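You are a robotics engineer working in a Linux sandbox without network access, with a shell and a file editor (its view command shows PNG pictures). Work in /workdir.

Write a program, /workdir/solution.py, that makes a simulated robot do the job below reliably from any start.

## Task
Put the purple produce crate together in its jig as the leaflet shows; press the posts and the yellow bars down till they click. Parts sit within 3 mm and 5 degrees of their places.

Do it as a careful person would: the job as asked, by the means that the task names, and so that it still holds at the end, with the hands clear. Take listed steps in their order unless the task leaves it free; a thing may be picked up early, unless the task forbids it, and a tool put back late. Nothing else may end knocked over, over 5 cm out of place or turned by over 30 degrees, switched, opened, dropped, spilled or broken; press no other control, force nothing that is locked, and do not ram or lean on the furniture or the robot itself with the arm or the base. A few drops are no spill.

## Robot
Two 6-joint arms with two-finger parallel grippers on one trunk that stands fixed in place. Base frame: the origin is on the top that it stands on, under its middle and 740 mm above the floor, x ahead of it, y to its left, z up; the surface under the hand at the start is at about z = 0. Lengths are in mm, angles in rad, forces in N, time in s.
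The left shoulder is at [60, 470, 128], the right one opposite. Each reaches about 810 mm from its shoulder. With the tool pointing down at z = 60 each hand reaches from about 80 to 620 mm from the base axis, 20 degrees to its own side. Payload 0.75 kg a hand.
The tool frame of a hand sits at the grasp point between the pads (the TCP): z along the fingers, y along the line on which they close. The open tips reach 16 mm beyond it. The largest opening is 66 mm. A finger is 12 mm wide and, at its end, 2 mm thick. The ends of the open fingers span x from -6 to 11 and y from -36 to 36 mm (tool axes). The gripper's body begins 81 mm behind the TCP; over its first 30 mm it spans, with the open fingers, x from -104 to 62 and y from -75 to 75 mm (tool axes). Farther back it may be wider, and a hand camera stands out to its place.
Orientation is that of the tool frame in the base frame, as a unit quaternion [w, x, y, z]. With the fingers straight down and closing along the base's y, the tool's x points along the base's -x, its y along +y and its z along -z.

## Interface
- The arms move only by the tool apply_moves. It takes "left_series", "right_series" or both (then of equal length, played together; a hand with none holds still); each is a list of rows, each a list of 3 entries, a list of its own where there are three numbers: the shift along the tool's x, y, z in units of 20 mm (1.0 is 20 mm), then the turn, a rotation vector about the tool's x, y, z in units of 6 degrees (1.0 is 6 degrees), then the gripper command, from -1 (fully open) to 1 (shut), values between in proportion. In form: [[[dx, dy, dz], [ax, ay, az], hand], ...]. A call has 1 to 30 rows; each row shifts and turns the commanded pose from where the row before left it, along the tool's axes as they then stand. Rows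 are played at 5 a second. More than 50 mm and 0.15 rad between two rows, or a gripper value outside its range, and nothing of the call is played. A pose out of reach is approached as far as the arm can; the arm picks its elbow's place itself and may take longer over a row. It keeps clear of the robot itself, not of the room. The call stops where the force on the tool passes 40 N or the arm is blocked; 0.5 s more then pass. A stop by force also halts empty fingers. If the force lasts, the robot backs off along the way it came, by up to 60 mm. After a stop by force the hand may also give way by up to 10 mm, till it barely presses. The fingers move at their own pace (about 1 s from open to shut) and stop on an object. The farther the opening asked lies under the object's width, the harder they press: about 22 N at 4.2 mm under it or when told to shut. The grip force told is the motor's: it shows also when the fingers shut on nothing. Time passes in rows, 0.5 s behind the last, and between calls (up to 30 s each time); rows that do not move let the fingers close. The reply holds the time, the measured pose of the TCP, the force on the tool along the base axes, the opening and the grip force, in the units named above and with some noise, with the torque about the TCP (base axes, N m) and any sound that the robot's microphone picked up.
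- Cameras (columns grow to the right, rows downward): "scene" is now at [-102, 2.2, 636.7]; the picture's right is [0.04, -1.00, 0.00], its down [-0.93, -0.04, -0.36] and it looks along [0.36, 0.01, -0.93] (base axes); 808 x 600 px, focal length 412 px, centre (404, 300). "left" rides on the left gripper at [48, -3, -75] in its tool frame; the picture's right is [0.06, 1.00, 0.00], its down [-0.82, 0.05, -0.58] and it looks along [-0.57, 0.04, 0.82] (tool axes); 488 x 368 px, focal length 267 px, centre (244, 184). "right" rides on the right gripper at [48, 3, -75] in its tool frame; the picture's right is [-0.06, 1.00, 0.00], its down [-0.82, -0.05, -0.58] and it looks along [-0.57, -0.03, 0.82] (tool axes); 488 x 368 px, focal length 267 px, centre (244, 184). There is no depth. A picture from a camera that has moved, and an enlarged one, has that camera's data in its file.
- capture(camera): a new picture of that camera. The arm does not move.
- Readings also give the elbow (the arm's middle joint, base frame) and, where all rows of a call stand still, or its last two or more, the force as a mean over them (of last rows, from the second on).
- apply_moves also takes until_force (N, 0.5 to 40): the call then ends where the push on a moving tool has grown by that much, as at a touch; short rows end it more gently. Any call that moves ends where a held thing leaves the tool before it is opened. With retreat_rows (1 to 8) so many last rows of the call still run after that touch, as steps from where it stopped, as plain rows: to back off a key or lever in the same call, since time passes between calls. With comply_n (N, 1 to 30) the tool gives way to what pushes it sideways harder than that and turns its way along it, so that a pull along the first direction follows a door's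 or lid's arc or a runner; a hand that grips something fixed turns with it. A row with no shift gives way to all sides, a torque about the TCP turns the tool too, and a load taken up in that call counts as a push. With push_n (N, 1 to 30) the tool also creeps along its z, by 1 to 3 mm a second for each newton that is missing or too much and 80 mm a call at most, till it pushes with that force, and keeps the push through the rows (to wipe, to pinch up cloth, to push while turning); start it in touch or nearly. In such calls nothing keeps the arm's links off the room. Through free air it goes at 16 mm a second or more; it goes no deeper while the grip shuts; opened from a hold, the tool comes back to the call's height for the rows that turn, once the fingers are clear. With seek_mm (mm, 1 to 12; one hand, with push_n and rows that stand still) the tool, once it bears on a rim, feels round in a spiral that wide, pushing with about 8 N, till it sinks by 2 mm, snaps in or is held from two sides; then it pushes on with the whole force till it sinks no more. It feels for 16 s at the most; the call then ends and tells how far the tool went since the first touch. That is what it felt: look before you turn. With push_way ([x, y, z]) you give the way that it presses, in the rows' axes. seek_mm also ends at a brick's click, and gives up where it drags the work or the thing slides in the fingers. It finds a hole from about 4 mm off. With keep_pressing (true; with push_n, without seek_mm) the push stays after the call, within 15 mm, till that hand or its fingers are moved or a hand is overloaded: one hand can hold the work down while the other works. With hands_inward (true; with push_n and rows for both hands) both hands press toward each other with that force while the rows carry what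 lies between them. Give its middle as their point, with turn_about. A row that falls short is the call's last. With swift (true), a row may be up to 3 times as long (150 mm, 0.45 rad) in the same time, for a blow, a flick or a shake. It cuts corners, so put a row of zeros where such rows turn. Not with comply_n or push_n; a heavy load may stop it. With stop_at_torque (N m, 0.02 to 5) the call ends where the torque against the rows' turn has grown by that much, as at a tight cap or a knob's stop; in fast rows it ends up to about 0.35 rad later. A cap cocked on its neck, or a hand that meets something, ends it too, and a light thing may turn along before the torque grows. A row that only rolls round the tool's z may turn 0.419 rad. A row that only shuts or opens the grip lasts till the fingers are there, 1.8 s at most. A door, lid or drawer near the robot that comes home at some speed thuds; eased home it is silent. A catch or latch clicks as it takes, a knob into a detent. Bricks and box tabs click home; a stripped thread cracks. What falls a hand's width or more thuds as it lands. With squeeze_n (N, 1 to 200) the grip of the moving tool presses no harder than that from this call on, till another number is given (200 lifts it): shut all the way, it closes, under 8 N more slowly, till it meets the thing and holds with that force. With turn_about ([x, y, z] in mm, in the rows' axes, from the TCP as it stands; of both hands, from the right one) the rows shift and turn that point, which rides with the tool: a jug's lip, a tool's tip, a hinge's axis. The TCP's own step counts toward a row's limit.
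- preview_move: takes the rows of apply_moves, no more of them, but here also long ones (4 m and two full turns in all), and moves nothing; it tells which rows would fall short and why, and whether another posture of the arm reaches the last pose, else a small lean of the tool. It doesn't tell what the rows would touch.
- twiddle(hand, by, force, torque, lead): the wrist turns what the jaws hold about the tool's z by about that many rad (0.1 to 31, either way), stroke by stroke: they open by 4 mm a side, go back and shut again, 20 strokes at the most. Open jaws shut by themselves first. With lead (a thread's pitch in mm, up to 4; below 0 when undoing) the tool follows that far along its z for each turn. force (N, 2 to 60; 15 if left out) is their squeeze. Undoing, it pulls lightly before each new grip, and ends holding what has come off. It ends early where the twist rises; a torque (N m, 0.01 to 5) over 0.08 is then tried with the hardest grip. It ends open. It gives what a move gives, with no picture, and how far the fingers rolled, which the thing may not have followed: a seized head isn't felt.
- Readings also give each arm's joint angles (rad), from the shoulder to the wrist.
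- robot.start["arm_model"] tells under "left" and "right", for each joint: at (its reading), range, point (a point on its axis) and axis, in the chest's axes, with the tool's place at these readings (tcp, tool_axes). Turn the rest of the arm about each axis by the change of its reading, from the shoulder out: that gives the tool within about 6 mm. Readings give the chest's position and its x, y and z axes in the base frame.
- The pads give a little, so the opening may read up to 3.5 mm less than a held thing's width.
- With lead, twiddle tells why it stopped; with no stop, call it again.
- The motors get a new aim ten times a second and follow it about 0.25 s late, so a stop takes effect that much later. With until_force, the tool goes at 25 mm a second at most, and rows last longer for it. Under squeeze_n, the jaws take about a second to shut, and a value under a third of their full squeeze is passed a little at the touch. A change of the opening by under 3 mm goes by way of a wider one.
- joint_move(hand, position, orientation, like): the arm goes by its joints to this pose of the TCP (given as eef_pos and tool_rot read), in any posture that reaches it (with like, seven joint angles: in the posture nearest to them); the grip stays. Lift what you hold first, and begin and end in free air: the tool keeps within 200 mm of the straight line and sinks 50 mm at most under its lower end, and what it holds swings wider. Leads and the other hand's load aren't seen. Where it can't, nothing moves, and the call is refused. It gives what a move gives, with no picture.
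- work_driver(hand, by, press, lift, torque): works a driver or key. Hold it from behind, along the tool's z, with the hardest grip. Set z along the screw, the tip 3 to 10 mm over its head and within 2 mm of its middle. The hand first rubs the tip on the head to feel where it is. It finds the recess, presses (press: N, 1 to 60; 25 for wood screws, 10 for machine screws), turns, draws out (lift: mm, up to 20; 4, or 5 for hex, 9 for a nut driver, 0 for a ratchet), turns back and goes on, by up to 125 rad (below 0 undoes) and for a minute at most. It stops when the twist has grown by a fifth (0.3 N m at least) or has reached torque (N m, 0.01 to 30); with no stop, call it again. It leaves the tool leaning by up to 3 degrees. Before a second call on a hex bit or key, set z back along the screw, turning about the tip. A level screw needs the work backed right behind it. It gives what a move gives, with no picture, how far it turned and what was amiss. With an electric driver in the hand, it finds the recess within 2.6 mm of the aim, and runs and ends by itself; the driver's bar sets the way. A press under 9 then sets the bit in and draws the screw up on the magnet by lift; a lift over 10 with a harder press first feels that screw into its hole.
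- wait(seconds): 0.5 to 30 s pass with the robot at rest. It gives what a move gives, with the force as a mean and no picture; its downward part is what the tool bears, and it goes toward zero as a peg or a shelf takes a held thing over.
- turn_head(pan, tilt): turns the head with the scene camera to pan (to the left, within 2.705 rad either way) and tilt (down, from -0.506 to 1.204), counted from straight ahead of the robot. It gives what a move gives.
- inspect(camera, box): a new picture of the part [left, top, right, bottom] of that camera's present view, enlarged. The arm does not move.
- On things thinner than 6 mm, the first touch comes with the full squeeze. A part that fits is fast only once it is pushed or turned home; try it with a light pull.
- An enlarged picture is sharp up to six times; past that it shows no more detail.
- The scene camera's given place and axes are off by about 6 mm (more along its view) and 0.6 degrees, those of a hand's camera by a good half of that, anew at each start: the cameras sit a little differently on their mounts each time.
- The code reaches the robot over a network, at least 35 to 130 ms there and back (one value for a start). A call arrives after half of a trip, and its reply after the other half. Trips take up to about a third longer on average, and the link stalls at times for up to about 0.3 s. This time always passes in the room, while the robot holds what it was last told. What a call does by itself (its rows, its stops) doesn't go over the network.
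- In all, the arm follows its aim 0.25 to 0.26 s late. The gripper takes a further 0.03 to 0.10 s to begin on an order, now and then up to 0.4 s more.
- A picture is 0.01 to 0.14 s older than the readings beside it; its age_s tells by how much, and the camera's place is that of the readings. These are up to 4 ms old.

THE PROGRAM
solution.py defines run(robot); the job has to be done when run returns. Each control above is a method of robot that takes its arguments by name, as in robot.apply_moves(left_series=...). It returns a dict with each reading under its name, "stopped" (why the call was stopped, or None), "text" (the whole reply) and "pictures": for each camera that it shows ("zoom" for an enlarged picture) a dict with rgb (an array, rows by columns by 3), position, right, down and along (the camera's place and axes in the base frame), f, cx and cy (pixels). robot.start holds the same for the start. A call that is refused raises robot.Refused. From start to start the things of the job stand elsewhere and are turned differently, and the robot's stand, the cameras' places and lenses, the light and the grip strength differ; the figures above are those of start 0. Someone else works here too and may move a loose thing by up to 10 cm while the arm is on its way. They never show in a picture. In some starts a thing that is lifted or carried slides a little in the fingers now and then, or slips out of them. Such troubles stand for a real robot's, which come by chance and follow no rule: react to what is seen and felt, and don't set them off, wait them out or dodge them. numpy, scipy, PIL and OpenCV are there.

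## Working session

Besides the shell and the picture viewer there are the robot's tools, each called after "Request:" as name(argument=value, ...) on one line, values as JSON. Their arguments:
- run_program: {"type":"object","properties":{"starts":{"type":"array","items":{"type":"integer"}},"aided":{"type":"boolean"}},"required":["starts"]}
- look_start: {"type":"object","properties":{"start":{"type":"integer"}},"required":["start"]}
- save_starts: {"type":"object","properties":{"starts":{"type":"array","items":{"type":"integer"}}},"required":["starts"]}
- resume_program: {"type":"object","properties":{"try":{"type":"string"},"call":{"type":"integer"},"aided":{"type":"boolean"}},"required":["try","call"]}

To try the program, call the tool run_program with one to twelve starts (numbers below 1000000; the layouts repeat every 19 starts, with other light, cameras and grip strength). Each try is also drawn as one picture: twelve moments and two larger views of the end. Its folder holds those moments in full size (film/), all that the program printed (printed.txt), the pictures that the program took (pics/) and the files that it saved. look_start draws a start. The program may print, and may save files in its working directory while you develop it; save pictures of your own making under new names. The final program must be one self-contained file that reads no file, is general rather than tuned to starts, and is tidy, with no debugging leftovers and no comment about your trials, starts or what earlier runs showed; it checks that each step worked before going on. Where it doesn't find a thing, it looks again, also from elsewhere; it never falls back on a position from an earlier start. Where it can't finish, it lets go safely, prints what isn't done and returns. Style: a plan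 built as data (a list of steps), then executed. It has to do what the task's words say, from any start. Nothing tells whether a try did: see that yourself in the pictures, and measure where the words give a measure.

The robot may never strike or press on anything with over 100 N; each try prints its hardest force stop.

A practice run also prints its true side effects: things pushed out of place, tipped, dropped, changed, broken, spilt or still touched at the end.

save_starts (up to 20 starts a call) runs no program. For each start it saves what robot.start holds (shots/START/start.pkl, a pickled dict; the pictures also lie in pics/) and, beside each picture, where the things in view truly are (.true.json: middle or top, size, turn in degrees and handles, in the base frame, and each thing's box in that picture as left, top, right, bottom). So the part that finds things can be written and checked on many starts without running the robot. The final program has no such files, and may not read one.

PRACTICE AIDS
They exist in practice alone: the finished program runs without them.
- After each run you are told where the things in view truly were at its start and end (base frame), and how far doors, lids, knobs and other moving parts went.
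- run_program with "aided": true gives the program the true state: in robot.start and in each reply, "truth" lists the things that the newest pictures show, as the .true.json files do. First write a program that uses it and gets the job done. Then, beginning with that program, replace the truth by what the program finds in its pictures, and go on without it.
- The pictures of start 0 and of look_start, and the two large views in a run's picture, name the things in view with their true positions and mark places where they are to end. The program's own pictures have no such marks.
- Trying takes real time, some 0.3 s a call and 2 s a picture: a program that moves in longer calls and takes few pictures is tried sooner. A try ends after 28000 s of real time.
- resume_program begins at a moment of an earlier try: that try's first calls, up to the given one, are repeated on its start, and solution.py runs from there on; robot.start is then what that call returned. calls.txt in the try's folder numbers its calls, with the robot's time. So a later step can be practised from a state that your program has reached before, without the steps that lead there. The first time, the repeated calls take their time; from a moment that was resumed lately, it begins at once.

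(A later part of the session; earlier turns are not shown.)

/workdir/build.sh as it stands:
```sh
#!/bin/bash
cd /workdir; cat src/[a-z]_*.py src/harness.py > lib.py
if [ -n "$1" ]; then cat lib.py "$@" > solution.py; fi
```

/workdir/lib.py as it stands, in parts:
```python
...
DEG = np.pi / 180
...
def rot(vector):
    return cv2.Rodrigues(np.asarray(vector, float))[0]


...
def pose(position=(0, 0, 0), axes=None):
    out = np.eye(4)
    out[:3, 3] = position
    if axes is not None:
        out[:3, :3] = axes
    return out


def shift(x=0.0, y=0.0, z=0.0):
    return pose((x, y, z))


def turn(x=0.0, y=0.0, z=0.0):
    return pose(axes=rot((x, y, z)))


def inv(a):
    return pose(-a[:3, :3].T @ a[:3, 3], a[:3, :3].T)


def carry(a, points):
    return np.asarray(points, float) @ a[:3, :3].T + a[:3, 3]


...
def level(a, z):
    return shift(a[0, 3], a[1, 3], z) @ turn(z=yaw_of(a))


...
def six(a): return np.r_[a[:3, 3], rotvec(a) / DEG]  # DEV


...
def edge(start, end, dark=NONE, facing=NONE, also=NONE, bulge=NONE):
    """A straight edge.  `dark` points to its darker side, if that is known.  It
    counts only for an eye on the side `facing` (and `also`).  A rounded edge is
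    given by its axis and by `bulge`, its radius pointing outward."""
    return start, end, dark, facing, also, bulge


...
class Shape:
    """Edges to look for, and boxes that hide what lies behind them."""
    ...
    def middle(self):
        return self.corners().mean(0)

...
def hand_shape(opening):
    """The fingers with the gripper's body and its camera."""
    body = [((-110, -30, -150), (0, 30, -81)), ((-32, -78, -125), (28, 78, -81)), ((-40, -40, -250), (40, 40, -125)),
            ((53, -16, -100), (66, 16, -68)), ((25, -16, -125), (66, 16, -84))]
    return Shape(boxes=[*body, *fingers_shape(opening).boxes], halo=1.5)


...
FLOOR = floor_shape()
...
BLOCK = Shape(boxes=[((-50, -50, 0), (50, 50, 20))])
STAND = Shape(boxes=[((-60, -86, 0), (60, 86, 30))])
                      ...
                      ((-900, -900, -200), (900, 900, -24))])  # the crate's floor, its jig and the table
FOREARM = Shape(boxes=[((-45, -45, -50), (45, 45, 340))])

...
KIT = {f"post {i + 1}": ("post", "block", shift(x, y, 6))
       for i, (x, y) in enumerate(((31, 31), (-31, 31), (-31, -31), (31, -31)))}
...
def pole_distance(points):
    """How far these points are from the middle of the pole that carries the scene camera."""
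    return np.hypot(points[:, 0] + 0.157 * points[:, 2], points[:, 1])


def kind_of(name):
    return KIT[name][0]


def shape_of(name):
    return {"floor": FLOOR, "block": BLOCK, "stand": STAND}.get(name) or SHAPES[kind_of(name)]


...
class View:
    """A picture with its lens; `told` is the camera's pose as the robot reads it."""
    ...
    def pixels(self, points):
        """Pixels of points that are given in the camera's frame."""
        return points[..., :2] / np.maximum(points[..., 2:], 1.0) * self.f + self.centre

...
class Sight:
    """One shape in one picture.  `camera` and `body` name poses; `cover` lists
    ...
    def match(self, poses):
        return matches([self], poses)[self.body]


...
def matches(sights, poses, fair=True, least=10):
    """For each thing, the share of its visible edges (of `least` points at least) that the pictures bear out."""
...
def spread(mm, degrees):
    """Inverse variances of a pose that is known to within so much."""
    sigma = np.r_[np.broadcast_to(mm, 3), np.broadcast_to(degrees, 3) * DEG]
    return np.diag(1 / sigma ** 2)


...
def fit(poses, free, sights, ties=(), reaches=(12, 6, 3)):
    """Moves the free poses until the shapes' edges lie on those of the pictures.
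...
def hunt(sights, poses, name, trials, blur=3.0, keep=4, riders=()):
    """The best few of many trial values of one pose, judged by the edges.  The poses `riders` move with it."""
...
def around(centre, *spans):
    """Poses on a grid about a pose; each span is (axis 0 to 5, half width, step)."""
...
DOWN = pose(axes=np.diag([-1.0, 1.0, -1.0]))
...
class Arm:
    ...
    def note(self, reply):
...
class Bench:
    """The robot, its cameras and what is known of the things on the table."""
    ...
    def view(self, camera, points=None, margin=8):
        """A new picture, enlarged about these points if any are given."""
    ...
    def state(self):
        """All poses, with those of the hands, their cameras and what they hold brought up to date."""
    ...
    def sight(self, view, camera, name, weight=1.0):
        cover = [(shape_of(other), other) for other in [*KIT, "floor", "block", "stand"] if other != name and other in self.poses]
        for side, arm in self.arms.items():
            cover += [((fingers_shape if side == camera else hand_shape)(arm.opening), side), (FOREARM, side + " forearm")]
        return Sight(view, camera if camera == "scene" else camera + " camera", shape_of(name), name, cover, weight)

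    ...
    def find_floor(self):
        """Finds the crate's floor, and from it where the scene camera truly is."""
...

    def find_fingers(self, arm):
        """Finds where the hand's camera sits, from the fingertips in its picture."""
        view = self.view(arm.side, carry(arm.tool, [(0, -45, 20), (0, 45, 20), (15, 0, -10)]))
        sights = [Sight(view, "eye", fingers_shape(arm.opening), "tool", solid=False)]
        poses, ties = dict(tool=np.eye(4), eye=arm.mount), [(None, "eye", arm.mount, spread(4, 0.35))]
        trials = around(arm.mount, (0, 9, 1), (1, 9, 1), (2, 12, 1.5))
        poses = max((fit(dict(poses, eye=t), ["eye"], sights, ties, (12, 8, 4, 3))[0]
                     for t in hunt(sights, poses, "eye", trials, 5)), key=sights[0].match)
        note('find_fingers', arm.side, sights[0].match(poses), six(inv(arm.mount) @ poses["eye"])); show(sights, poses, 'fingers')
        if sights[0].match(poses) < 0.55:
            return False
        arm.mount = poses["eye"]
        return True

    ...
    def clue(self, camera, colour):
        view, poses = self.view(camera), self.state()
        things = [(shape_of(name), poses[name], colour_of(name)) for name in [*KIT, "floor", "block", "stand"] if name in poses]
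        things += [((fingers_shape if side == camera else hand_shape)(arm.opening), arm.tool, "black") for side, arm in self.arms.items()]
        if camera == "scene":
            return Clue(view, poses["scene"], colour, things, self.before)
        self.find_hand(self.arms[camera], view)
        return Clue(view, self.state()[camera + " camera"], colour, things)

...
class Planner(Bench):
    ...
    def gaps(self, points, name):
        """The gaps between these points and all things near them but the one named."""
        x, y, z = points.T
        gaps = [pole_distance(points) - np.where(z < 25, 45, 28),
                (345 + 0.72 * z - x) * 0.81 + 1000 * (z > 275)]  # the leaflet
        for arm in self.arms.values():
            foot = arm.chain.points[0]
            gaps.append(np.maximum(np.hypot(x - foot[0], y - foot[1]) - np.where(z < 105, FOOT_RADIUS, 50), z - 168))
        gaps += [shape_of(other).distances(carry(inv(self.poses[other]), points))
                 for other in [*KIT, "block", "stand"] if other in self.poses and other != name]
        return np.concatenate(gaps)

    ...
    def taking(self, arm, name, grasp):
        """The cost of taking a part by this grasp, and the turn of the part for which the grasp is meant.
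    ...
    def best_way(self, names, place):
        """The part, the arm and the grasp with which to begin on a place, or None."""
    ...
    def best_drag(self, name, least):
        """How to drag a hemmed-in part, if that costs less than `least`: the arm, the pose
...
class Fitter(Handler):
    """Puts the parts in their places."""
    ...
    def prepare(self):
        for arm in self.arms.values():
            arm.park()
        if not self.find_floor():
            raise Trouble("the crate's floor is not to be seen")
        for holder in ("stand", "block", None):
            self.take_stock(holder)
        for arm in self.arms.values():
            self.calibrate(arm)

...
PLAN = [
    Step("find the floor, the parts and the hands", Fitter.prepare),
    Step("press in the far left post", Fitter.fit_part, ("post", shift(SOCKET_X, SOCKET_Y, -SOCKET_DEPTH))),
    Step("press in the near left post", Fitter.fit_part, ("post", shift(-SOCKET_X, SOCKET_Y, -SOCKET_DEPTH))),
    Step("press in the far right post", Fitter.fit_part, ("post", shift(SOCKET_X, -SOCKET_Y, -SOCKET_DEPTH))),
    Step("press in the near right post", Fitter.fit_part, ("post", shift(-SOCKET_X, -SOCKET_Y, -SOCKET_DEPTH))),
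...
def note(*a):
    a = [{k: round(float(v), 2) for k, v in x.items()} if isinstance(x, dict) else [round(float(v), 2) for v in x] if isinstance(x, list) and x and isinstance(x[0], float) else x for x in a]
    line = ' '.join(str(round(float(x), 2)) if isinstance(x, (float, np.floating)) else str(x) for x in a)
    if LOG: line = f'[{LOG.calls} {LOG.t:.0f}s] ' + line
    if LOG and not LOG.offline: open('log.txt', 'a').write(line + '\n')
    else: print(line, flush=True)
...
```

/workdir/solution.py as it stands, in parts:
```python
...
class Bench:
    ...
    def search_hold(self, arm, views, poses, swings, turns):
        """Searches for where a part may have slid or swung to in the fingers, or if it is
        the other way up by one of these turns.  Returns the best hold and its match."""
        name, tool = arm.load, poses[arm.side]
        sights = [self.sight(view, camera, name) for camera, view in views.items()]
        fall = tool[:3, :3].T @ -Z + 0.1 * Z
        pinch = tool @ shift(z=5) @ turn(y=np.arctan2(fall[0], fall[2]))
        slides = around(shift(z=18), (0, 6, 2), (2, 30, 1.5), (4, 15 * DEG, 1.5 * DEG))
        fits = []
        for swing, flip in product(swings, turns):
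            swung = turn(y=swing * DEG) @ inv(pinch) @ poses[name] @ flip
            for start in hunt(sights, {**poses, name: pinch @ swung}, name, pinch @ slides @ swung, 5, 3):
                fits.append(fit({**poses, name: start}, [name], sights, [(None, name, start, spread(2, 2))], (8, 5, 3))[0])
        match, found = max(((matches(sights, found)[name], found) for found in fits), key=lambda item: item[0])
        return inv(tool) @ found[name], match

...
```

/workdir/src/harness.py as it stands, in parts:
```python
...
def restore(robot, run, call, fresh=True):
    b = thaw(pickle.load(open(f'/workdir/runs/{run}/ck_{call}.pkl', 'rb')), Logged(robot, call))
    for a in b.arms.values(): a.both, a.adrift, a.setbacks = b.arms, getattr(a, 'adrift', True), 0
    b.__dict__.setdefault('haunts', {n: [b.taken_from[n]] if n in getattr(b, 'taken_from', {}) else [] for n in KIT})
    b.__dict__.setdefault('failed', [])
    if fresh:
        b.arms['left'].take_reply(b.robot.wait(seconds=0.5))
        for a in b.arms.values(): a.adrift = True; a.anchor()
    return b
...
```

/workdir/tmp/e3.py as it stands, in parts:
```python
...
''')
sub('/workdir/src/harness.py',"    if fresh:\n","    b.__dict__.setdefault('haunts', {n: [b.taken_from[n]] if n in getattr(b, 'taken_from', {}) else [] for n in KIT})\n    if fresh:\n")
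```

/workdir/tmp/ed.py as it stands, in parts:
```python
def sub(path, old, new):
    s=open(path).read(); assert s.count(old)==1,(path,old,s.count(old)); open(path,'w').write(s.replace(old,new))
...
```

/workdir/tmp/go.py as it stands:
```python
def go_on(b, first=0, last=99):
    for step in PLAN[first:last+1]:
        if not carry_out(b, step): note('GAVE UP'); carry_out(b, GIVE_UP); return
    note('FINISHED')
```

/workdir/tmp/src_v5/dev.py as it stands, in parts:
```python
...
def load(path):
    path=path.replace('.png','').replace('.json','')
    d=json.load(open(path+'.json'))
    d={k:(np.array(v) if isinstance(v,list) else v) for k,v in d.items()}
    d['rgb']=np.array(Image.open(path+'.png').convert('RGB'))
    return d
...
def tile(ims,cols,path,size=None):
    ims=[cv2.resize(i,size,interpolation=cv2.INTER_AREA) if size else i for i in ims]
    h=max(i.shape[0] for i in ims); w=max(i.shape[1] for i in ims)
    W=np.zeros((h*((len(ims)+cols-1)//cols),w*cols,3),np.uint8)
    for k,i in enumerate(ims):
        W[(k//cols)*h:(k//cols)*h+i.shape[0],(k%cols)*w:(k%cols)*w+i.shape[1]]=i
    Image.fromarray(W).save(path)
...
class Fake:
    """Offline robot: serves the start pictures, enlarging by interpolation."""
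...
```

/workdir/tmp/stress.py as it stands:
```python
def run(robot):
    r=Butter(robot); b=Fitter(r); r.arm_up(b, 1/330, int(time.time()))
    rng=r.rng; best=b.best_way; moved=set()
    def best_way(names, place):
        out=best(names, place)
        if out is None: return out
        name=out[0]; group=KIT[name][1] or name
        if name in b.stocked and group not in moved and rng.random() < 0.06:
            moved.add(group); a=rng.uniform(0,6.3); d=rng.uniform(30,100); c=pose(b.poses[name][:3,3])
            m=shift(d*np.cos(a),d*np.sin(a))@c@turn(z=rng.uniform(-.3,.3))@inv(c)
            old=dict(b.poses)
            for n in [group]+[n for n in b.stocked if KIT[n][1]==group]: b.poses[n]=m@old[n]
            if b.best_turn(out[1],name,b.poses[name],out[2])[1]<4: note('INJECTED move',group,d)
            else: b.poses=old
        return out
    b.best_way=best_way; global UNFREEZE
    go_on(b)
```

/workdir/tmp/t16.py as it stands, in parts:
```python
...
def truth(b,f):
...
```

```bash
cd /workdir; python3 - <<'E'
import json,glob
for n in range(19):
    for f in glob.glob(f'shots/{n}/pics/*scene.true.json'):
        t=json.load(open(f))
        t=t if isinstance(t,list) else t.get('things',t)
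        for x in t:
            if x['name']=='leaflet': print(n,{k:v for k,v in x.items() if k!='name'})
E
sed -n 1,70p src/dev.py | head -40
```

```text
0 {'centre': [507.0, 56.0, 133.0], 'size': [420.0, 193.0, 265.0], 'yaw': -86.0, 'tilt': 0, 'foot_top_z': [0.0, 265.0], 'box': [245, 0, 526, 170]}
1 {'centre': [468.0, -96.0, 133.0], 'size': [420.0, 193.0, 265.0], 'yaw': -81.0, 'tilt': 0, 'foot_top_z': [0.0, 265.0], 'box': [318, 10, 565, 221]}
2 {'centre': [502.0, 80.0, 133.0], 'size': [420.0, 193.0, 265.0], 'yaw': -86.0, 'tilt': 0, 'foot_top_z': [0.0, 265.0], 'box': [296, 27, 528, 199]}
3 {'centre': [466.0, 57.0, 133.0], 'size': [420.0, 193.0, 265.0], 'yaw': -96.0, 'tilt': 0, 'foot_top_z': [0.0, 265.0], 'box': [286, 104, 490, 254]}
4 {'centre': [497.0, 18.0, 133.0], 'size': [420.0, 193.0, 265.0], 'yaw': -87.0, 'tilt': 0, 'foot_top_z': [0.0, 265.0], 'box': [258, 0, 534, 173]}
5 {'centre': [447.0, 122.0, 133.0], 'size': [420.0, 193.0, 265.0], 'yaw': -90.0, 'tilt': 0, 'foot_top_z': [0.0, 265.0], 'box': [176, 19, 461, 211]}
6 {'centre': [515.0, 32.0, 133.0], 'size': [420.0, 193.0, 265.0], 'yaw': -86.0, 'tilt': 0, 'foot_top_z': [0.0, 265.0], 'box': [262, 40, 500, 224]}
7 {'centre': [481.0, 54.0, 133.0], 'size': [420.0, 193.0, 265.0], 'yaw': -82.0, 'tilt': 0, 'foot_top_z': [0.0, 265.0], 'box': [339, 71, 581, 244]}
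8 {'centre': [468.0, -82.0, 133.0], 'size': [420.0, 193.0, 265.0], 'yaw': -98.0, 'tilt': 0, 'foot_top_z': [0.0, 265.0], 'box': [328, 17, 603, 225]}
9 {'centre': [520.0, -56.0, 133.0], 'size': [420.0, 193.0, 265.0], 'yaw': -93.0, 'tilt': 0, 'foot_top_z': [0.0, 265.0], 'box': [353, 13, 615, 212]}
10 {'centre': [458.0, -25.0, 133.0], 'size': [420.0, 193.0, 265.0], 'yaw': -95.0, 'tilt': 0, 'foot_top_z': [0.0, 265.0], 'box': [338, 1, 635, 236]}
11 {'centre': [454.0, -66.0, 133.0], 'size': [420.0, 193.0, 265.0], 'yaw': -95.0, 'tilt': 0, 'foot_top_z': [0.0, 265.0], 'box': [327, 0, 598, 209]}
12 {'centre': [514.0, 34.0, 133.0], 'size': [420.0, 193.0, 265.0], 'yaw': -86.0, 'tilt': 0, 'foot_top_z': [0.0, 265.0], 'box': [258, 0, 518, 197]}
13 {'centre': [494.0, -124.0, 133.0], 'size': [420.0, 193.0, 265.0], 'yaw': -92.0, 'tilt': 0, 'foot_top_z': [0.0, 265.0], 'box': [363, 81, 581, 243]}
14 {'centre': [525.0, -12.0, 133.0], 'size': [420.0, 193.0, 265.0], 'yaw': -91.0, 'tilt': 0, 'foot_top_z': [0.0, 265.0], 'box': [280, 124, 475, 267]}
15 {'centre': [520.0, 74.0, 133.0], 'size': [420.0, 193.0, 265.0], 'yaw': -91.0, 'tilt': 0, 'foot_top_z': [0.0, 265.0], 'box': [229, 70, 472, 235]}
16 {'centre': [483.0, -129.0, 133.0], 'size': [420.0, 193.0, 265.0], 'yaw': -84.0, 'tilt': 0, 'foot_top_z': [0.0, 265.0], 'box': [362, 60, 583, 233]}
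17 {'centre': [472.0, 65.0, 133.0], 'size': [420.0, 193.0, 265.0], 'yaw': -91.0, 'tilt': 0, 'foot_top_z': [0.0, 265.0], 'box': [214, 43, 477, 223]}
18 {'centre': [509.0, -26.0, 133.0], 'size': [420.0, 193.0, 265.0], 'yaw': -85.0, 'tilt': 0, 'foot_top_z': [0.0, 265.0], 'box': [296, 62, 534, 237]}
import numpy as np, json, cv2, glob, pickle
from PIL import Image
def load(path):
    path=path.replace('.png','').replace('.json','')
    d=json.load(open(path+'.json'))
    d={k:(np.array(v) if isinstance(v,list) else v) for k,v in d.items()}
    d['rgb']=np.array(Image.open(path+'.png').convert('RGB'))
    return d
def backproj(p,u,v,z):
    d=p['along']+p['right']*(u-p['cx'])/p['f']+p['down']*(v-p['cy'])/p['f']
    return p['position']+d*(z-p['position'][2])/d[2]
def bright(rgb,g=0.55):
    return (255*(rgb/255.)**g).astype(np.uint8)
def tile(ims,cols,path,size=None):
    ims=[cv2.resize(i,size,interpolation=cv2.INTER_AREA) if size else i for i in ims]
    h=max(i.shape[0] for i in ims); w=max(i.shape[1] for i in ims)
    W=np.zeros((h*((len(ims)+cols-1)//cols),w*cols,3),np.uint8)
    for k,i in enumerate(ims):
        W[(k//cols)*h:(k//cols)*h+i.shape[0],(k%cols)*w:(k%cols)*w+i.shape[1]]=i
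    Image.fromarray(W).save(path)
def draw(view,sights,poses,width=1.5,g=0.6,scale=1):
    im=cv2.resize(bright(view.rgb,g),None,fx=scale,fy=scale,interpolation=cv2.INTER_CUBIC)
    for s in sights:
        if s.view is not view: continue
        s.search(poses,4)
        if not len(s.points): continue
        _,_,at,_,_=s.project(poses); _,_,gap,w=s.misses(poses,width)
        for a,ww in zip(at,w):
            c=(0,255,0) if ww>0.4 else ((255,255,0) if ww>0.1 else (255,0,0))
            cv2.circle(im,tuple(int(round(((x+.5)*scale-.5)*16)) for x in a),18,c,-1,cv2.LINE_AA,4)
    return im
np.set_printoptions(precision=2,suppress=True,linewidth=170)
def six(T):
    from scipy.spatial.transform import Rotation
    return np.r_[T[:3,3],np.degrees(Rotation.from_matrix(T[:3,:3]).as_rotvec())]
class Fake:
    """Offline robot: serves the start pictures, enlarging by interpolation."""
    def __init__(s,n): s.start=pickle.load(open(f'/workdir/shots/{n}/start.pkl','rb')); s.truth=json.load(open(f'/workdir/shots/{n}/pics/000_scene.true.json'))['things']
    def capture(s,camera): return {'pictures':{camera:s.start['pictures'][camera]}}
    def inspect(s,camera,box):
```

```bash
cd /workdir; cat tmp/t11.py | head -40; python3 - <<'E'
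import sys; sys.path[:0]=['/workdir','/workdir/src']
import lib,dev,cv2
from lib import *
ims=[]
for n in (0,3,5,7,10,13,14,16,18):
    f=dev.Fake(n); v=View(f.start['pictures']['scene']); t=[x for x in f.truth if x['name']=='leaflet'][0]
    P=shift(*t['centre'][:2])@turn(z=(t['yaw']+90)*DEG)
    c=carry(P,[(-96.5,-210,0),(-96.5,210,0),(96.5,210,265),(96.5,-210,265)])
    px=v.pixels(carry(inv(v.told),c)); im=v.rgb.copy()
    for p in px: cv2.circle(im,tuple(int(q) for q in p),4,(255,0,0),-1)
    ims.append(im[0:330,150:680])
dev.tile(ims,3,'tmp/a.png',(424,264))
E
```

```text
import sys,time; sys.path[:0]=['/workdir','/workdir/src']
import lib
from lib import *; from dev import *
if len(sys.argv)>3: lib.note=lambda *a:None
for s in range(int(sys.argv[1]),int(sys.argv[2])):
    r=Fake(s); b=Bench(r); t=time.time()
    ok=[b.find_floor(),b.take_stock('block'),b.take_stock('stand'),b.take_stock(None)]; ok=[ok[0],len(b.stocked)]
    f=[x for x in r.truth if x['name']=='crate floor'][0]; W=shift(*f['centre'][:2],24)@inv(b.poses['floor'])
    err=[]
    for n in KIT:
        if n in b.poses:
            c=carry(W@b.poses[n],(0,0,{'post':61,'bar':10}.get(kind_of(n),47)))
            err.append(min(np.linalg.norm(c-x['centre']) for x in r.truth if kind_of(n).split()[0] in x['name']))
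    print(s,ok,np.round(err,1),round(time.time()-t),flush=True)
```

View /workdir/tmp/a.png

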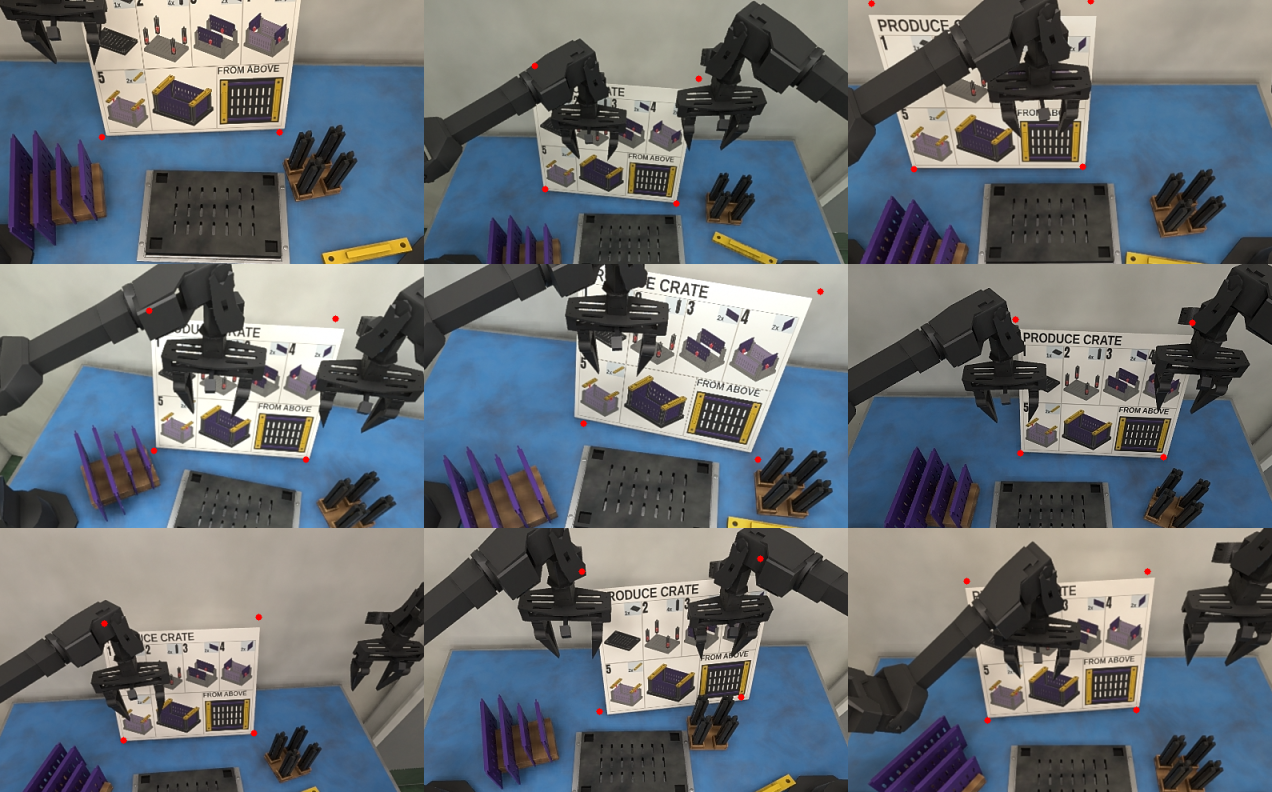

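```bash
cd /workdir; cp -r src tmp/src_v6; cat > tmp/t38.py <<'E'
import sys; sys.path[:0]=['/workdir','/workdir/src']
import lib,dev,cv2
from lib import *
lib.note=lambda *a:None
for n in (5,7,10,13,14,16,18,9):
    f=dev.Fake(n); b=Bench(f); b.find_floor(); v=b.view('scene'); t=[x for x in f.truth if x['name']=='leaflet'][0]
    P=shift(*t['centre'][:2])@turn(z=(t['yaw']+90)*DEG)@shift(-96.5)
    best=[]
    for H in (285,291,297,303,309):
      for lean in range(22,40,2):
        sh=Shape([edge((0,-210,0),(0,210,0),-Z),edge((0,-210,H),(0,210,H)),edge((0,-210,0),(0,-210,H)),edge((0,210,0),(0,210,H))])
        poses=b.state(); poses['l']=P@turn(y=lean*DEG)
        cover=[(hand_shape(66),s) for s in b.arms]+[(FOREARM,s+' forearm') for s in b.arms]
        s=Sight(v,'scene',sh,'l',cover,solid=False)
        p=fit(poses,['l'],[s],[(None,'l',poses['l'],spread(3,1))],(5,4,3))[0]
        best.append((round(matches([s],p,False)['l'],2),H,lean,six(inv(P)@p['l']).round(1).tolist()))
    print(n,*sorted(best)[::-1][:2])
E
python3 tmp/t38.py
```

```text
5 (np.float64(0.84), 303, 28, [-3.5, -3.6, -0.9, 0.6, 27.9, -0.3]) (np.float64(0.83), 291, 28, [-3.2, -3.4, -1.3, 0.7, 27.9, -0.2])
7 (np.float64(0.93), 303, 26, [0.9, -5.6, 2.5, 0.4, 26.3, -0.9]) (np.float64(0.92), 303, 28, [1.5, -5.0, 1.5, 0.5, 28.4, -0.9])
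10 (np.float64(0.65), 309, 38, [3.2, 2.9, -3.8, 0.1, 39.2, 0.8]) (np.float64(0.65), 303, 38, [-0.5, 3.7, 2.5, -0.5, 37.8, 0.3])
13 (np.float64(0.95), 303, 28, [-0.8, -4.0, 0.1, 0.4, 27.9, -0.8]) (np.float64(0.91), 303, 26, [-0.5, -3.8, 0.1, 0.6, 26.5, -0.6])
14 (np.float64(0.9), 303, 30, [-1.3, 2.8, -1.2, -0.1, 30.2, 0.2]) (np.float64(0.89), 303, 32, [-1.6, 1.9, -0.8, 0.1, 31.9, 0.2])
16 (np.float64(0.68), 297, 38, [-0.9, 1.0, -0.4, -0.1, 37.9, 0.5]) (np.float64(0.66), 303, 38, [-1.5, 1.3, 0.7, -0.0, 37.8, 0.6])
18 (np.float64(0.92), 303, 28, [-1.7, -0.1, 0.4, -0.3, 28.2, -0.3]) (np.float64(0.91), 303, 30, [-2.3, -1.0, 1.1, -0.2, 29.6, -0.3])
9 (np.float64(0.95), 303, 30, [-0.2, -0.0, -0.3, -0.3, 30.0, 0.3]) (np.float64(0.93), 303, 32, [-0.4, -1.0, 0.1, -0.2, 31.5, 0.4])
```

```bash
cd /workdir; cat tmp/ed.py; cat > tmp/x5.py <<'E'
import sys; sys.path.insert(0,'/workdir/tmp')
from ed import *
sub(B,'''FOREARM = Shape(''','''LEAFLET = Shape([edge((0, -210, 0), (0, 210, 0), -Z), edge((0, -210, 300), (0, 210, 300)),
                 edge((0, -210, 0), (0, -210, 300)), edge((0, 210, 0), (0, 210, 300))], [((0, -210, 0), (120, 210, 300))])
FOREARM = Shape(''')
sub(B,'''{"floor": FLOOR, "block": BLOCK, "stand": STAND}''','''{"floor": FLOOR, "block": BLOCK, "stand": STAND, "leaflet": LEAFLET}''')
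sub(E,'''    def find_fingers(self, arm):''','''    def find_leaflet(self):
        """Finds the leaflet, which leans back behind the jig.  Unseen, it is taken to be as near as it can be."""
        lean, nearest = turn(y=28 * DEG), level(self.poses["floor"], 0) @ shift(130)
        poses, sights = dict(self.state(), leaflet=nearest @ shift(70) @ lean), [self.sight(self.view("scene"), "scene", "leaflet")]
        trials = around(nearest @ shift(70), (0, 70, 4), (1, 200, 5), (5, 15 * DEG, 1.5 * DEG)) @ lean
        fits = [fit(dict(poses, leaflet=t), ["leaflet"], sights, [(None, "leaflet", t, spread(4, 1))], (6, 4, 3))[0]
                for t in hunt(sights, poses, "leaflet", trials, keep=6)]
        poses = max(fits, key=sights[0].match)
        note('find_leaflet', sights[0].match(poses), six(poses["leaflet"]))
        self.poses["leaflet"] = poses["leaflet"] if sights[0].match(poses) > 0.55 else nearest @ lean

    def find_fingers(self, arm):''')
sub(E,'''        things += [((fingers_shape if side == camera else hand_shape)(arm.opening), arm.tool, "black") for side, arm in self.arms.items()]
''','''        things += [((fingers_shape if side == camera else hand_shape)(arm.opening), arm.tool, "black") for side, arm in self.arms.items()]
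        things.append((LEAFLET, poses["leaflet"], colour))
''')
sub(F,'''        gaps = [pole_distance(points) - np.where(z < 25, 45, 28),
                (345 + 0.72 * z - x) * 0.81 + 1000 * (z > 275)]  # the leaflet
''','''        gaps = [pole_distance(points) - np.where(z < 25, 45, 28)]
''')
sub(F,'''[*KIT, "block", "stand"] if other''','''[*KIT, "block", "stand", "leaflet"] if other''')
sub(H,'''        for holder in ("stand", "block", None):
''','''        self.find_leaflet()
        for holder in ("stand", "block", None):
''')
E
python3 tmp/x5.py; ./build.sh; cat > tmp/t38.py <<'E'
import sys,time; sys.path[:0]=['/workdir','/workdir/src']
import lib,dev,cv2
from lib import *
M=[]
lib.note=lambda *a:M.append(a)
for n in range(int(sys.argv[1]),int(sys.argv[2])):
    f=dev.Fake(n); b=Bench(f); b.find_floor(); t0=time.time(); b.find_leaflet(); t=[x for x in f.truth if x['name']=='leaflet'][0]
    P=shift(*t['centre'][:2])@turn(z=(t['yaw']+90)*DEG)@shift(-96.5)
    print(n,round(M[-1][1],2),six(inv(P)@b.poses['leaflet']).round(0),round(time.time()-t0,1),flush=True)
E
python3 tmp/t38.py 0 10 > tmp/o1 & python3 tmp/t38.py 10 19; wait; cat tmp/o1
```

```text
def sub(path, old, new):
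    s=open(path).read(); assert s.count(old)==1,(path,old,s.count(old)); open(path,'w').write(s.replace(old,new))
def cut(path, a, b, new):
    s=open(path).read(); assert s.count(a)==1,(path,a,s.count(a)); i=s.index(a); j=s.index(b,i) if b else len(s); open(path,'w').write(s[:i]+new+s[j:])
A,B,C,D,E,F,G,H=('/workdir/src/'+n for n in ('a_geom.py','b_shapes.py','c_fit.py','d_arm.py','e_eyes.py','f_grasps.py','g_skills.py','h_fit.py'))
10 0.93 [-2. 16.  5. -0. 29.  1.] 1.4
11 0.94 [ 4. -3.  3.  0. 28. -0.] 1.0
12 0.94 [ -2. -10.   3.   0.  28.   0.] 1.2
13 0.92 [-3. -4.  4.  1. 29. -0.] 1.4
14 0.95 [-5.  5.  4. -0. 28.  0.] 1.3
15 0.95 [ 8. -2.  4. -0. 28. -1.] 1.4
16 0.81 [ -3. -21.   4.   0.  28.   1.] 1.4
17 0.92 [ 2. -2.  3. -0. 28. -0.] 1.2
18 0.95 [-4.  0.  4. -1. 29. -1.] 1.3
0 0.94 [ 2. -5.  2. -0. 28.  1.] 1.3
1 0.84 [-15.   2.   6.  -0.  29.   1.] 1.5
2 0.95 [ 8.  1.  3. -0. 29. -0.] 1.4
3 0.94 [ 4.  1.  5. -0. 28.  1.] 1.2
4 0.95 [  8. -10.   3.  -0.  28.  -1.] 1.1
5 0.94 [-7. -5.  4.  0. 28. -1.] 1.2
6 0.93 [ 4.  3.  3. -1. 28. -1.] 1.2
7 0.85 [ 1. -7.  3. -0. 28. -1.] 1.2
8 0.96 [ 8. -1.  4. -1. 28. -0.] 1.1
9 0.93 [-3.  2.  4. -1. 29.  0.] 1.4
```

```bash
cd /workdir; cat > tmp/t39.py <<'E'
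import sys,time; sys.path[:0]=['/workdir','/workdir/src','/workdir/tmp']
import lib,dev
from lib import *
from t16 import truth
lib.note=lambda *a:None
for n,name,step,six_ in ((9,'long wall 1',5,(377,-20,4,-69.17,-65.18,68.59)),(9,'long wall 1',5,None),(0,'long wall 1',5,None),(4,'post 1',3,(345,-100,12,90,0,0)),(5,'post 1',3,(328,100,12,90,0,0)),(4,'bar 1',9,(345,100,10,0,0,80))):
    f=dev.Fake(n); b=Fitter(f); truth(b,f); t=[x for x in f.truth if x['name']=='leaflet'][0]
    b.poses['leaflet']=shift(*t['centre'][:2])@turn(z=(t['yaw']+90)*DEG)@shift(-96.5)@turn(y=28*DEG)
    for s in PLAN[1:step]:
        kind,place=s.arguments; m=[m for m in KIT if kind_of(m)==kind and m not in b.placed and m!=name][0]; b.placed[m]=place; b.stocked.discard(m)
    b.stocked.discard(name)
    if six_: v=np.array(six_,float); b.poses[name]=pose(v[:3],rot(v[3:]*DEG))@pose(-shape_of(name).middle())
    else: b.poses[name]=shift(360,0,4)@turn(z=np.pi/2)@turn(x=np.pi/2)@pose(-shape_of(name).middle())
    t0=time.time(); out=b.best_way([name],PLAN[step].arguments[1])
    if out:
        c,like=b.taking(out[1],name,out[2]); print(n,name,out[1].side,round(c,1),six(b.poses[name]@like@out[2].hand@shift(z=16)@DOWN),round(time.time()-t0))
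    else: p=b.best_drag(name,96); print(n,name,None,p and (p[0].side,p[2]),round(time.time()-t0))
E
python3 tmp/t39.py
```

```text
9 long wall 1 right 2.1 [337.72 -46.86   7.84   1.54   2.22  87.09] 7
9 long wall 1 left 4.9 [398.    57.67   6.    -0.    -0.    90.  ] 2
0 long wall 1 right 42.9 [398.  -86.5   6.    0.   -0.  -90. ] 2
4 post 1 right 1.4 [345.   -79.84   6.34  35.18 -35.18  84.92] 18
5 post 1 left 28.5 [328.   143.28  14.9  -11.77 -11.77 -89.44] 10
4 bar 1 left 1.7 [352.81 144.32   3.03  -6.98  -5.86 -99.82] 7
```

```bash
cd /workdir; python3 - <<'E'
import sys; sys.path.insert(0,'/workdir/tmp')
from ed import *
sub(E,"around(shift(z=18), (0, 6, 2), (2, 30, 1.5),","around(shift(z=24), (0, 6, 2), (2, 36, 1.5),")
sub('/workdir/src/harness.py',"    b.__dict__.setdefault('failed', [])\n","    b.__dict__.setdefault('failed', []); b.poses.setdefault('leaflet', shift(350) @ turn(y=28 * DEG))\n")
E
./build.sh tmp/go.py tmp/inject.py tmp/stress.py; python3 -c "import ast;ast.parse(open('solution.py').read())"; cat tmp/ev.sh; cat tmp/stress2.py | head -12
```

```text
#!/bin/bash
for d in "$@"; do echo "== $d"; grep -E 'TROUBLE|FAILED|NOT IN|CRASH|Error|GAVE|FINISHED|SLID|pop|force on|crack|short of|INJECTED|fit_stray|best_drag|JUMP' $d/log.txt | grep -v 'slipped out' | sed -E 's/fit_stray ([a-z ]*[0-9]) \[[^]]*\]/stray \1/; s/ +/ /g' | cut -c1-150; done
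def run(robot):
    r=Butter(robot); b=Fitter(r); r.arm_up(b, 1/14, int(time.time()), kinds=('wall','bar'))
    rate=r.rate; plain=r.apply_moves
    def apply_moves(**k):
        side=[n for n in k if n.endswith('_series')][0]; arm=b.arms[side[:-7]]
        r.rate=0
        if arm.load and len(k[side])>5:
            end=arm.command  # where this call ends
            at=carry(inv(b.poses['floor'])@end@arm.hold, shape_of(arm.load).middle())
            if at[2]>135 and abs(at[1])<150 and abs(at[0])<110: r.rate=rate*(0.35 if 'long' in arm.load else 1)
        return plain(**k)
    r.apply_moves=apply_moves
```

Request:
run_program(starts=[66,14,15,17,23,25])

```text
start 66: the program ran to its end; ended at 1050 s after 584 calls; force stops 0; side effects: none; picture: runs/032_start66/film.png
truly, at the start (base frame, mm): long crate wall middle [78.0, 349.0, 55.0], turned 5.0 degrees; long crate wall middle [82.0, 305.0, 55.0], turned 5.0 degrees; short crate wall middle [86.0, 261.0, 55.0], turned 5.0 degrees; short crate wall middle [90.0, 217.0, 55.0], turned 5.0 degrees; corner post middle [241.0, -203.0, 67.0], turned -74.0 degrees; corner post middle [301.0, -186.0, 67.0], turned -74.0 degrees; corner post middle [258.0, -262.0, 67.0], turned -74.0 degrees; corner post middle [318.0, -246.0, 67.0], turned -74.0 degrees; stacking bar middle [29.0, -279.0, 10.0], turned 14.0 degrees; stacking bar middle [97.0, -306.0, 10.0], turned -2.0 degrees; crate floor middle [199.0, 0.0, 14.0], turned -90.0 degrees; leaflet middle [520.0, -56.0, 133.0], turned -93.0 degrees; post block middle [279.0, -224.0, 10.0], turned -74.0 degrees; wall stand middle [84.0, 286.0, 15.0], turned -85.0 degrees
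truly, at the end (base frame, mm): long crate wall middle [124.0, 0.0, 71.0], turned 90.0 degrees; long crate wall middle [274.0, -1.0, 71.0], turned -90.0 degrees; short crate wall middle [198.0, -116.0, 71.0], turned -1.0 degrees; short crate wall middle [199.0, 115.0, 71.0], turned 0.0 degrees; corner post middle [125.0, 115.0, 71.0], turned 180.0 degrees; corner post middle [275.0, 114.0, 71.0], turned 89.0 degrees; corner post middle [123.0, -115.0, 71.0], turned -92.0 degrees; corner post middle [273.0, -116.0, 71.0], turned -90.0 degrees; stacking bar middle [200.0, 115.0, 129.0], turned -91.0 degrees; stacking bar middle [198.0, -115.0, 129.0], turned -90.0 degrees; post block middle [279.0, -224.0, 10.0], turned -74.0 degrees; wall stand middle [83.0, 287.0, 15.0], turned -85.0 degrees; leaflet middle [520.0, -56.0, 133.0], turned -93.0 degrees
Could not slide in the near long wall: long wall 2 slipped out of the left hand
Could not slide in the left short wall: short wall 1 slipped out of the left hand
Could not slide in the right short wall: short wall 2 slipped out of the left hand
Could not press on the left bar: bar 2 is not where it was
Could not press on the left bar: bar 2 slipped out of the left hand

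start 14: the program ran to its end; ended at 1659 s after 823 calls; force stops 0; side effects: none; picture: runs/032_start14/film.png
truly, at the start (base frame, mm): long crate wall middle [261.0, 369.0, 55.0], turned -20.0 degrees; long crate wall middle [246.0, 327.0, 55.0], turned -20.0 degrees; short crate wall middle [231.0, 286.0, 55.0], turned -20.0 degrees; short crate wall middle [216.0, 245.0, 55.0], turned -20.0 degrees; corner post middle [266.0, -277.0, 67.0], turned -74.0 degrees; corner post middle [325.0, -260.0, 67.0], turned -74.0 degrees; corner post middle [282.0, -337.0, 67.0], turned -74.0 degrees; corner post middle [342.0, -320.0, 67.0], turned -74.0 degrees; stacking bar middle [20.0, -274.0, 10.0], turned -4.0 degrees; stacking bar middle [181.0, -275.0, 10.0], turned 16.0 degrees; leaflet middle [525.0, -12.0, 133.0], turned -91.0 degrees; crate floor middle [199.0, 0.0, 14.0], turned -90.0 degrees; post block middle [304.0, -299.0, 10.0], turned -74.0 degrees; wall stand middle [239.0, 309.0, 15.0], turned -110.0 degrees
truly, at the end (base frame, mm): long crate wall middle [125.0, 0.0, 71.0], turned -90.0 degrees; long crate wall middle [274.0, -1.0, 71.0], turned -90.0 degrees; short crate wall middle [199.0, -115.0, 71.0], turned 0.0 degrees; short crate wall middle [199.0, 114.0, 71.0], turned 0.0 degrees; corner post middle [124.0, -115.0, 71.0], turned -91.0 degrees; corner post middle [274.0, -115.0, 71.0], turned -90.0 degrees; corner post middle [124.0, 115.0, 71.0], turned -91.0 degrees; corner post middle [274.0, 114.0, 71.0], turned 0.0 degrees; stacking bar middle [199.0, 115.0, 129.0], turned 90.0 degrees; stacking bar middle [199.0, -115.0, 129.0], turned -90.0 degrees; wall stand middle [239.0, 309.0, 15.0], turned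 -110.0 degrees; post block middle [304.0, -299.0, 10.0], turned -74.0 degrees
Could not press in the far left post: post 3 slipped out of the right hand
Could not press in the far left post: post 3 slipped out of the right hand
Could not press in the far left post: post 3 slipped out of the right hand
Could not press in the far left post: the left arm cannot reach [200.  60. 250.]
Could not press in the near left post: post 2 slipped out of the right hand
Could not press in the near left post: post 2 is not seen in the hand
Could not slide in the left short wall: short wall 1 slipped out of the left hand
Could not slide in the right short wall: short wall 2 slipped out of the right hand
Could not press on the left bar: bar 1 is not seen in the hand
Could not press on the left bar: bar 1 is not seen in the hand
Could not press on the left bar: bar 1 is not seen in the hand
Could not press on the left bar: bar 1 slipped out of the right hand

start 15: the program ran to its end; ended at 963 s after 552 calls; force stops 0; side effects: none; picture: runs/032_start15/film.png
truly, at the start (base frame, mm): long crate wall middle [297.0, 355.0, 55.0], turned -7.0 degrees; long crate wall middle [292.0, 311.0, 55.0], turned -7.0 degrees; short crate wall middle [287.0, 267.0, 55.0], turned -7.0 degrees; short crate wall middle [282.0, 224.0, 55.0], turned -7.0 degrees; corner post middle [280.0, -275.0, 67.0], turned -70.0 degrees; corner post middle [338.0, -254.0, 67.0], turned -70.0 degrees; corner post middle [301.0, -334.0, 67.0], turned -70.0 degrees; corner post middle [359.0, -313.0, 67.0], turned -70.0 degrees; stacking bar middle [3.0, -268.0, 10.0], turned 7.0 degrees; stacking bar middle [211.0, -326.0, 10.0], turned -9.0 degrees; leaflet middle [520.0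, 74.0, 133.0], turned -91.0 degrees; post block middle [319.0, -294.0, 10.0], turned -70.0 degrees; crate floor middle [199.0, 0.0, 14.0], turned -90.0 degrees; wall stand middle [289.0, 292.0, 15.0], turned -97.0 degrees
truly, at the end (base frame, mm): long crate wall middle [125.0, 1.0, 71.0], turned -90.0 degrees; long crate wall middle [275.0, 1.0, 71.0], turned -90.0 degrees; short crate wall middle [199.0, -114.0, 71.0], turned 0.0 degrees; short crate wall middle [199.0, 115.0, 71.0], turned 0.0 degrees; corner post middle [125.0, -115.0, 71.0], turned -91.0 degrees; corner post middle [275.0, -114.0, 71.0], turned -179.0 degrees; corner post middle [124.0, 115.0, 71.0], turned 0.0 degrees; corner post middle [274.0, 116.0, 71.0], turned 89.0 degrees; stacking bar middle [199.0, 116.0, 129.0], turned -90.0 degrees; stacking bar middle [200.0, -114.0, 129.0], turned -90.0 degrees; wall stand middle [289.0, 292.0, 15.0], turned -97.0 degrees; post block middle [319.0, -294.0, 10.0], turned -70.0 degrees
Could not press in the far right post: post 2 slipped out of the right hand
Could not slide in the left short wall: short wall 1 slipped out of the left hand

start 17: the program ran to its end; ended at 1000 s after 555 calls; force stops 0; side effects: none; picture: runs/032_start17/film.png
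truly, at the start (base frame, mm): long crate wall middle [198.0, 336.0, 55.0], turned 9.0 degrees; long crate wall middle [205.0, 292.0, 55.0], turned 9.0 degrees; short crate wall middle [212.0, 249.0, 55.0], turned 9.0 degrees; short crate wall middle [220.0, 206.0, 55.0], turned 9.0 degrees; corner post middle [230.0, -262.0, 67.0], turned -88.0 degrees; corner post middle [292.0, -259.0, 67.0], turned -88.0 degrees; corner post middle [232.0, -323.0, 67.0], turned -88.0 degrees; corner post middle [294.0, -321.0, 67.0], turned -88.0 degrees; stacking bar middle [45.0, -265.0, 10.0], turned -5.0 degrees; stacking bar middle [148.0, -276.0, 10.0], turned 20.0 degrees; leaflet middle [472.0, 65.0, 133.0], turned -91.0 degrees; crate floor middle [199.0, 0.0, 14.0], turned -90.0 degrees; post block middle [262.0, -291.0, 10.0], turned -88.0 degrees; wall stand middle [208.0, 273.0, 15.0], turned -81.0 degrees
truly, at the end (base frame, mm): long crate wall middle [123.0, -2.0, 71.0], turned -90.0 degrees; long crate wall middle [273.0, 0.0, 71.0], turned -90.0 degrees; short crate wall middle [198.0, -116.0, 71.0], turned 0.0 degrees; short crate wall middle [198.0, 114.0, 71.0], turned 0.0 degrees; corner post middle [273.0, -116.0, 71.0], turned -180.0 degrees; corner post middle [273.0, 114.0, 71.0], turned 90.0 degrees; corner post middle [123.0, -116.0, 71.0], turned -90.0 degrees; corner post middle [123.0, 114.0, 71.0], turned 90.0 degrees; stacking bar middle [198.0, 114.0, 129.0], turned -90.0 degrees; stacking bar middle [198.0, -116.0, 129.0], turned -90.0 degrees; post block middle [262.0, -292.0, 10.0], turned -88.0 degrees; wall stand middle [208.0, 273.0, 15.0], turned -81.0 degrees; leaflet middle [472.0, 65.0, 133.0], turned -91.0 degrees
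Could not press in the near left post: post 1 slipped out of the right hand
Could not slide in the far long wall: long wall 1 slipped out of the left hand
Could not press on the left bar: stopped in row 9 (right hand): the force on the tool changed by as much as was asked; the commanded pose now lies on the row's line, as far along as the tool got

start 23: the program ran to its end; ended at 801 s after 474 calls; force stops 0; side effects: none; picture: runs/032_start23/film.png
truly, at the start (base frame, mm): long crate wall middle [260.0, 370.0, 55.0], turned 2.0 degrees; long crate wall middle [262.0, 326.0, 55.0], turned 2.0 degrees; short crate wall middle [264.0, 282.0, 55.0], turned 2.0 degrees; short crate wall middle [266.0, 238.0, 55.0], turned 2.0 degrees; corner post middle [177.0, -264.0, 67.0], turned -87.0 degrees; corner post middle [239.0, -261.0, 67.0], turned -87.0 degrees; corner post middle [180.0, -326.0, 67.0], turned -87.0 degrees; corner post middle [242.0, -323.0, 67.0], turned -87.0 degrees; stacking bar middle [47.0, -280.0, 10.0], turned 2.0 degrees; stacking bar middle [115.0, -257.0, 10.0], turned 8.0 degrees; leaflet middle [497.0, 18.0, 133.0], turned -87.0 degrees; post block middle [209.0, -293.0, 10.0], turned -87.0 degrees; crate floor middle [199.0, 0.0, 14.0], turned -90.0 degrees; wall stand middle [263.0, 307.0, 15.0], turned -88.0 degrees
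truly, at the end (base frame, mm): long crate wall middle [125.0, -1.0, 71.0], turned -90.0 degrees; long crate wall middle [274.0, 0.0, 71.0], turned -90.0 degrees; short crate wall middle [199.0, -115.0, 71.0], turned 180.0 degrees; short crate wall middle [199.0, 115.0, 71.0], turned 0.0 degrees; corner post middle [275.0, 114.0, 71.0], turned -1.0 degrees; corner post middle [274.0, -116.0, 71.0], turned -180.0 degrees; corner post middle [125.0, 115.0, 71.0], turned 90.0 degrees; corner post middle [124.0, -115.0, 71.0], turned -91.0 degrees; stacking bar middle [200.0, 115.0, 129.0], turned -90.0 degrees; stacking bar middle [199.0, -115.0, 129.0], turned -90.0 degrees; wall stand middle [263.0, 307.0, 15.0], turned -88.0 degrees; post block middle [209.0, -293.0, 10.0], turned -87.0 degrees

start 25: the program ran to its end; ended at 1220 s after 683 calls; force stops 0; side effects: none; picture: runs/032_start25/film.png
truly, at the start (base frame, mm): long crate wall middle [213.0, 326.0, 55.0], turned 4.0 degrees; long crate wall middle [217.0, 282.0, 55.0], turned 4.0 degrees; short crate wall middle [220.0, 238.0, 55.0], turned 4.0 degrees; short crate wall middle [224.0, 195.0, 55.0], turned 4.0 degrees; corner post middle [203.0, -187.0, 67.0], turned -91.0 degrees; corner post middle [265.0, -188.0, 67.0], turned -91.0 degrees; corner post middle [202.0, -249.0, 67.0], turned -91.0 degrees; corner post middle [264.0, -250.0, 67.0], turned -91.0 degrees; stacking bar middle [24.0, -272.0, 10.0], turned 12.0 degrees; stacking bar middle [117.0, -282.0, 10.0], turned -16.0 degrees; leaflet middle [515.0, 32.0, 133.0], turned -86.0 degrees; crate floor middle [199.0, 0.0, 14.0], turned -90.0 degrees; post block middle [234.0, -218.0, 10.0], turned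 -91.0 degrees; wall stand middle [218.0, 263.0, 15.0], turned -86.0 degrees
truly, at the end (base frame, mm): long crate wall middle [124.0, 0.0, 71.0], turned -90.0 degrees; long crate wall middle [274.0, -1.0, 71.0], turned -90.0 degrees; short crate wall middle [198.0, -115.0, 71.0], turned 0.0 degrees; short crate wall middle [199.0, 116.0, 71.0], turned 0.0 degrees; corner post middle [274.0, 115.0, 71.0], turned -1.0 degrees; corner post middle [273.0, -115.0, 71.0], turned 179.0 degrees; corner post middle [124.0, 116.0, 71.0], turned 89.0 degrees; corner post middle [123.0, -114.0, 71.0], turned 179.0 degrees; stacking bar middle [199.0, 115.0, 129.0], turned -90.0 degrees; stacking bar middle [198.0, -115.0, 129.0], turned -90.0 degrees; wall stand middle [218.0, 264.0, 15.0], turned -85.0 degrees; post block middle [234.0, -218.0, 10.0], turned -91.0 degrees
Could not press in the near right post: post 2 is not where it was
Could not slide in the near long wall: long wall 2 does not go in
Could not slide in the left short wall: short wall 1 slipped out of the left hand
Could not slide in the right short wall: short wall 2 is not seen in the hand
Could not slide in the right short wall: short wall 2 is not seen in the hand
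Could not slide in the right short wall: short wall 2 is not seen in the hand
Could not slide in the right short wall: short wall 2 is not where it was
```

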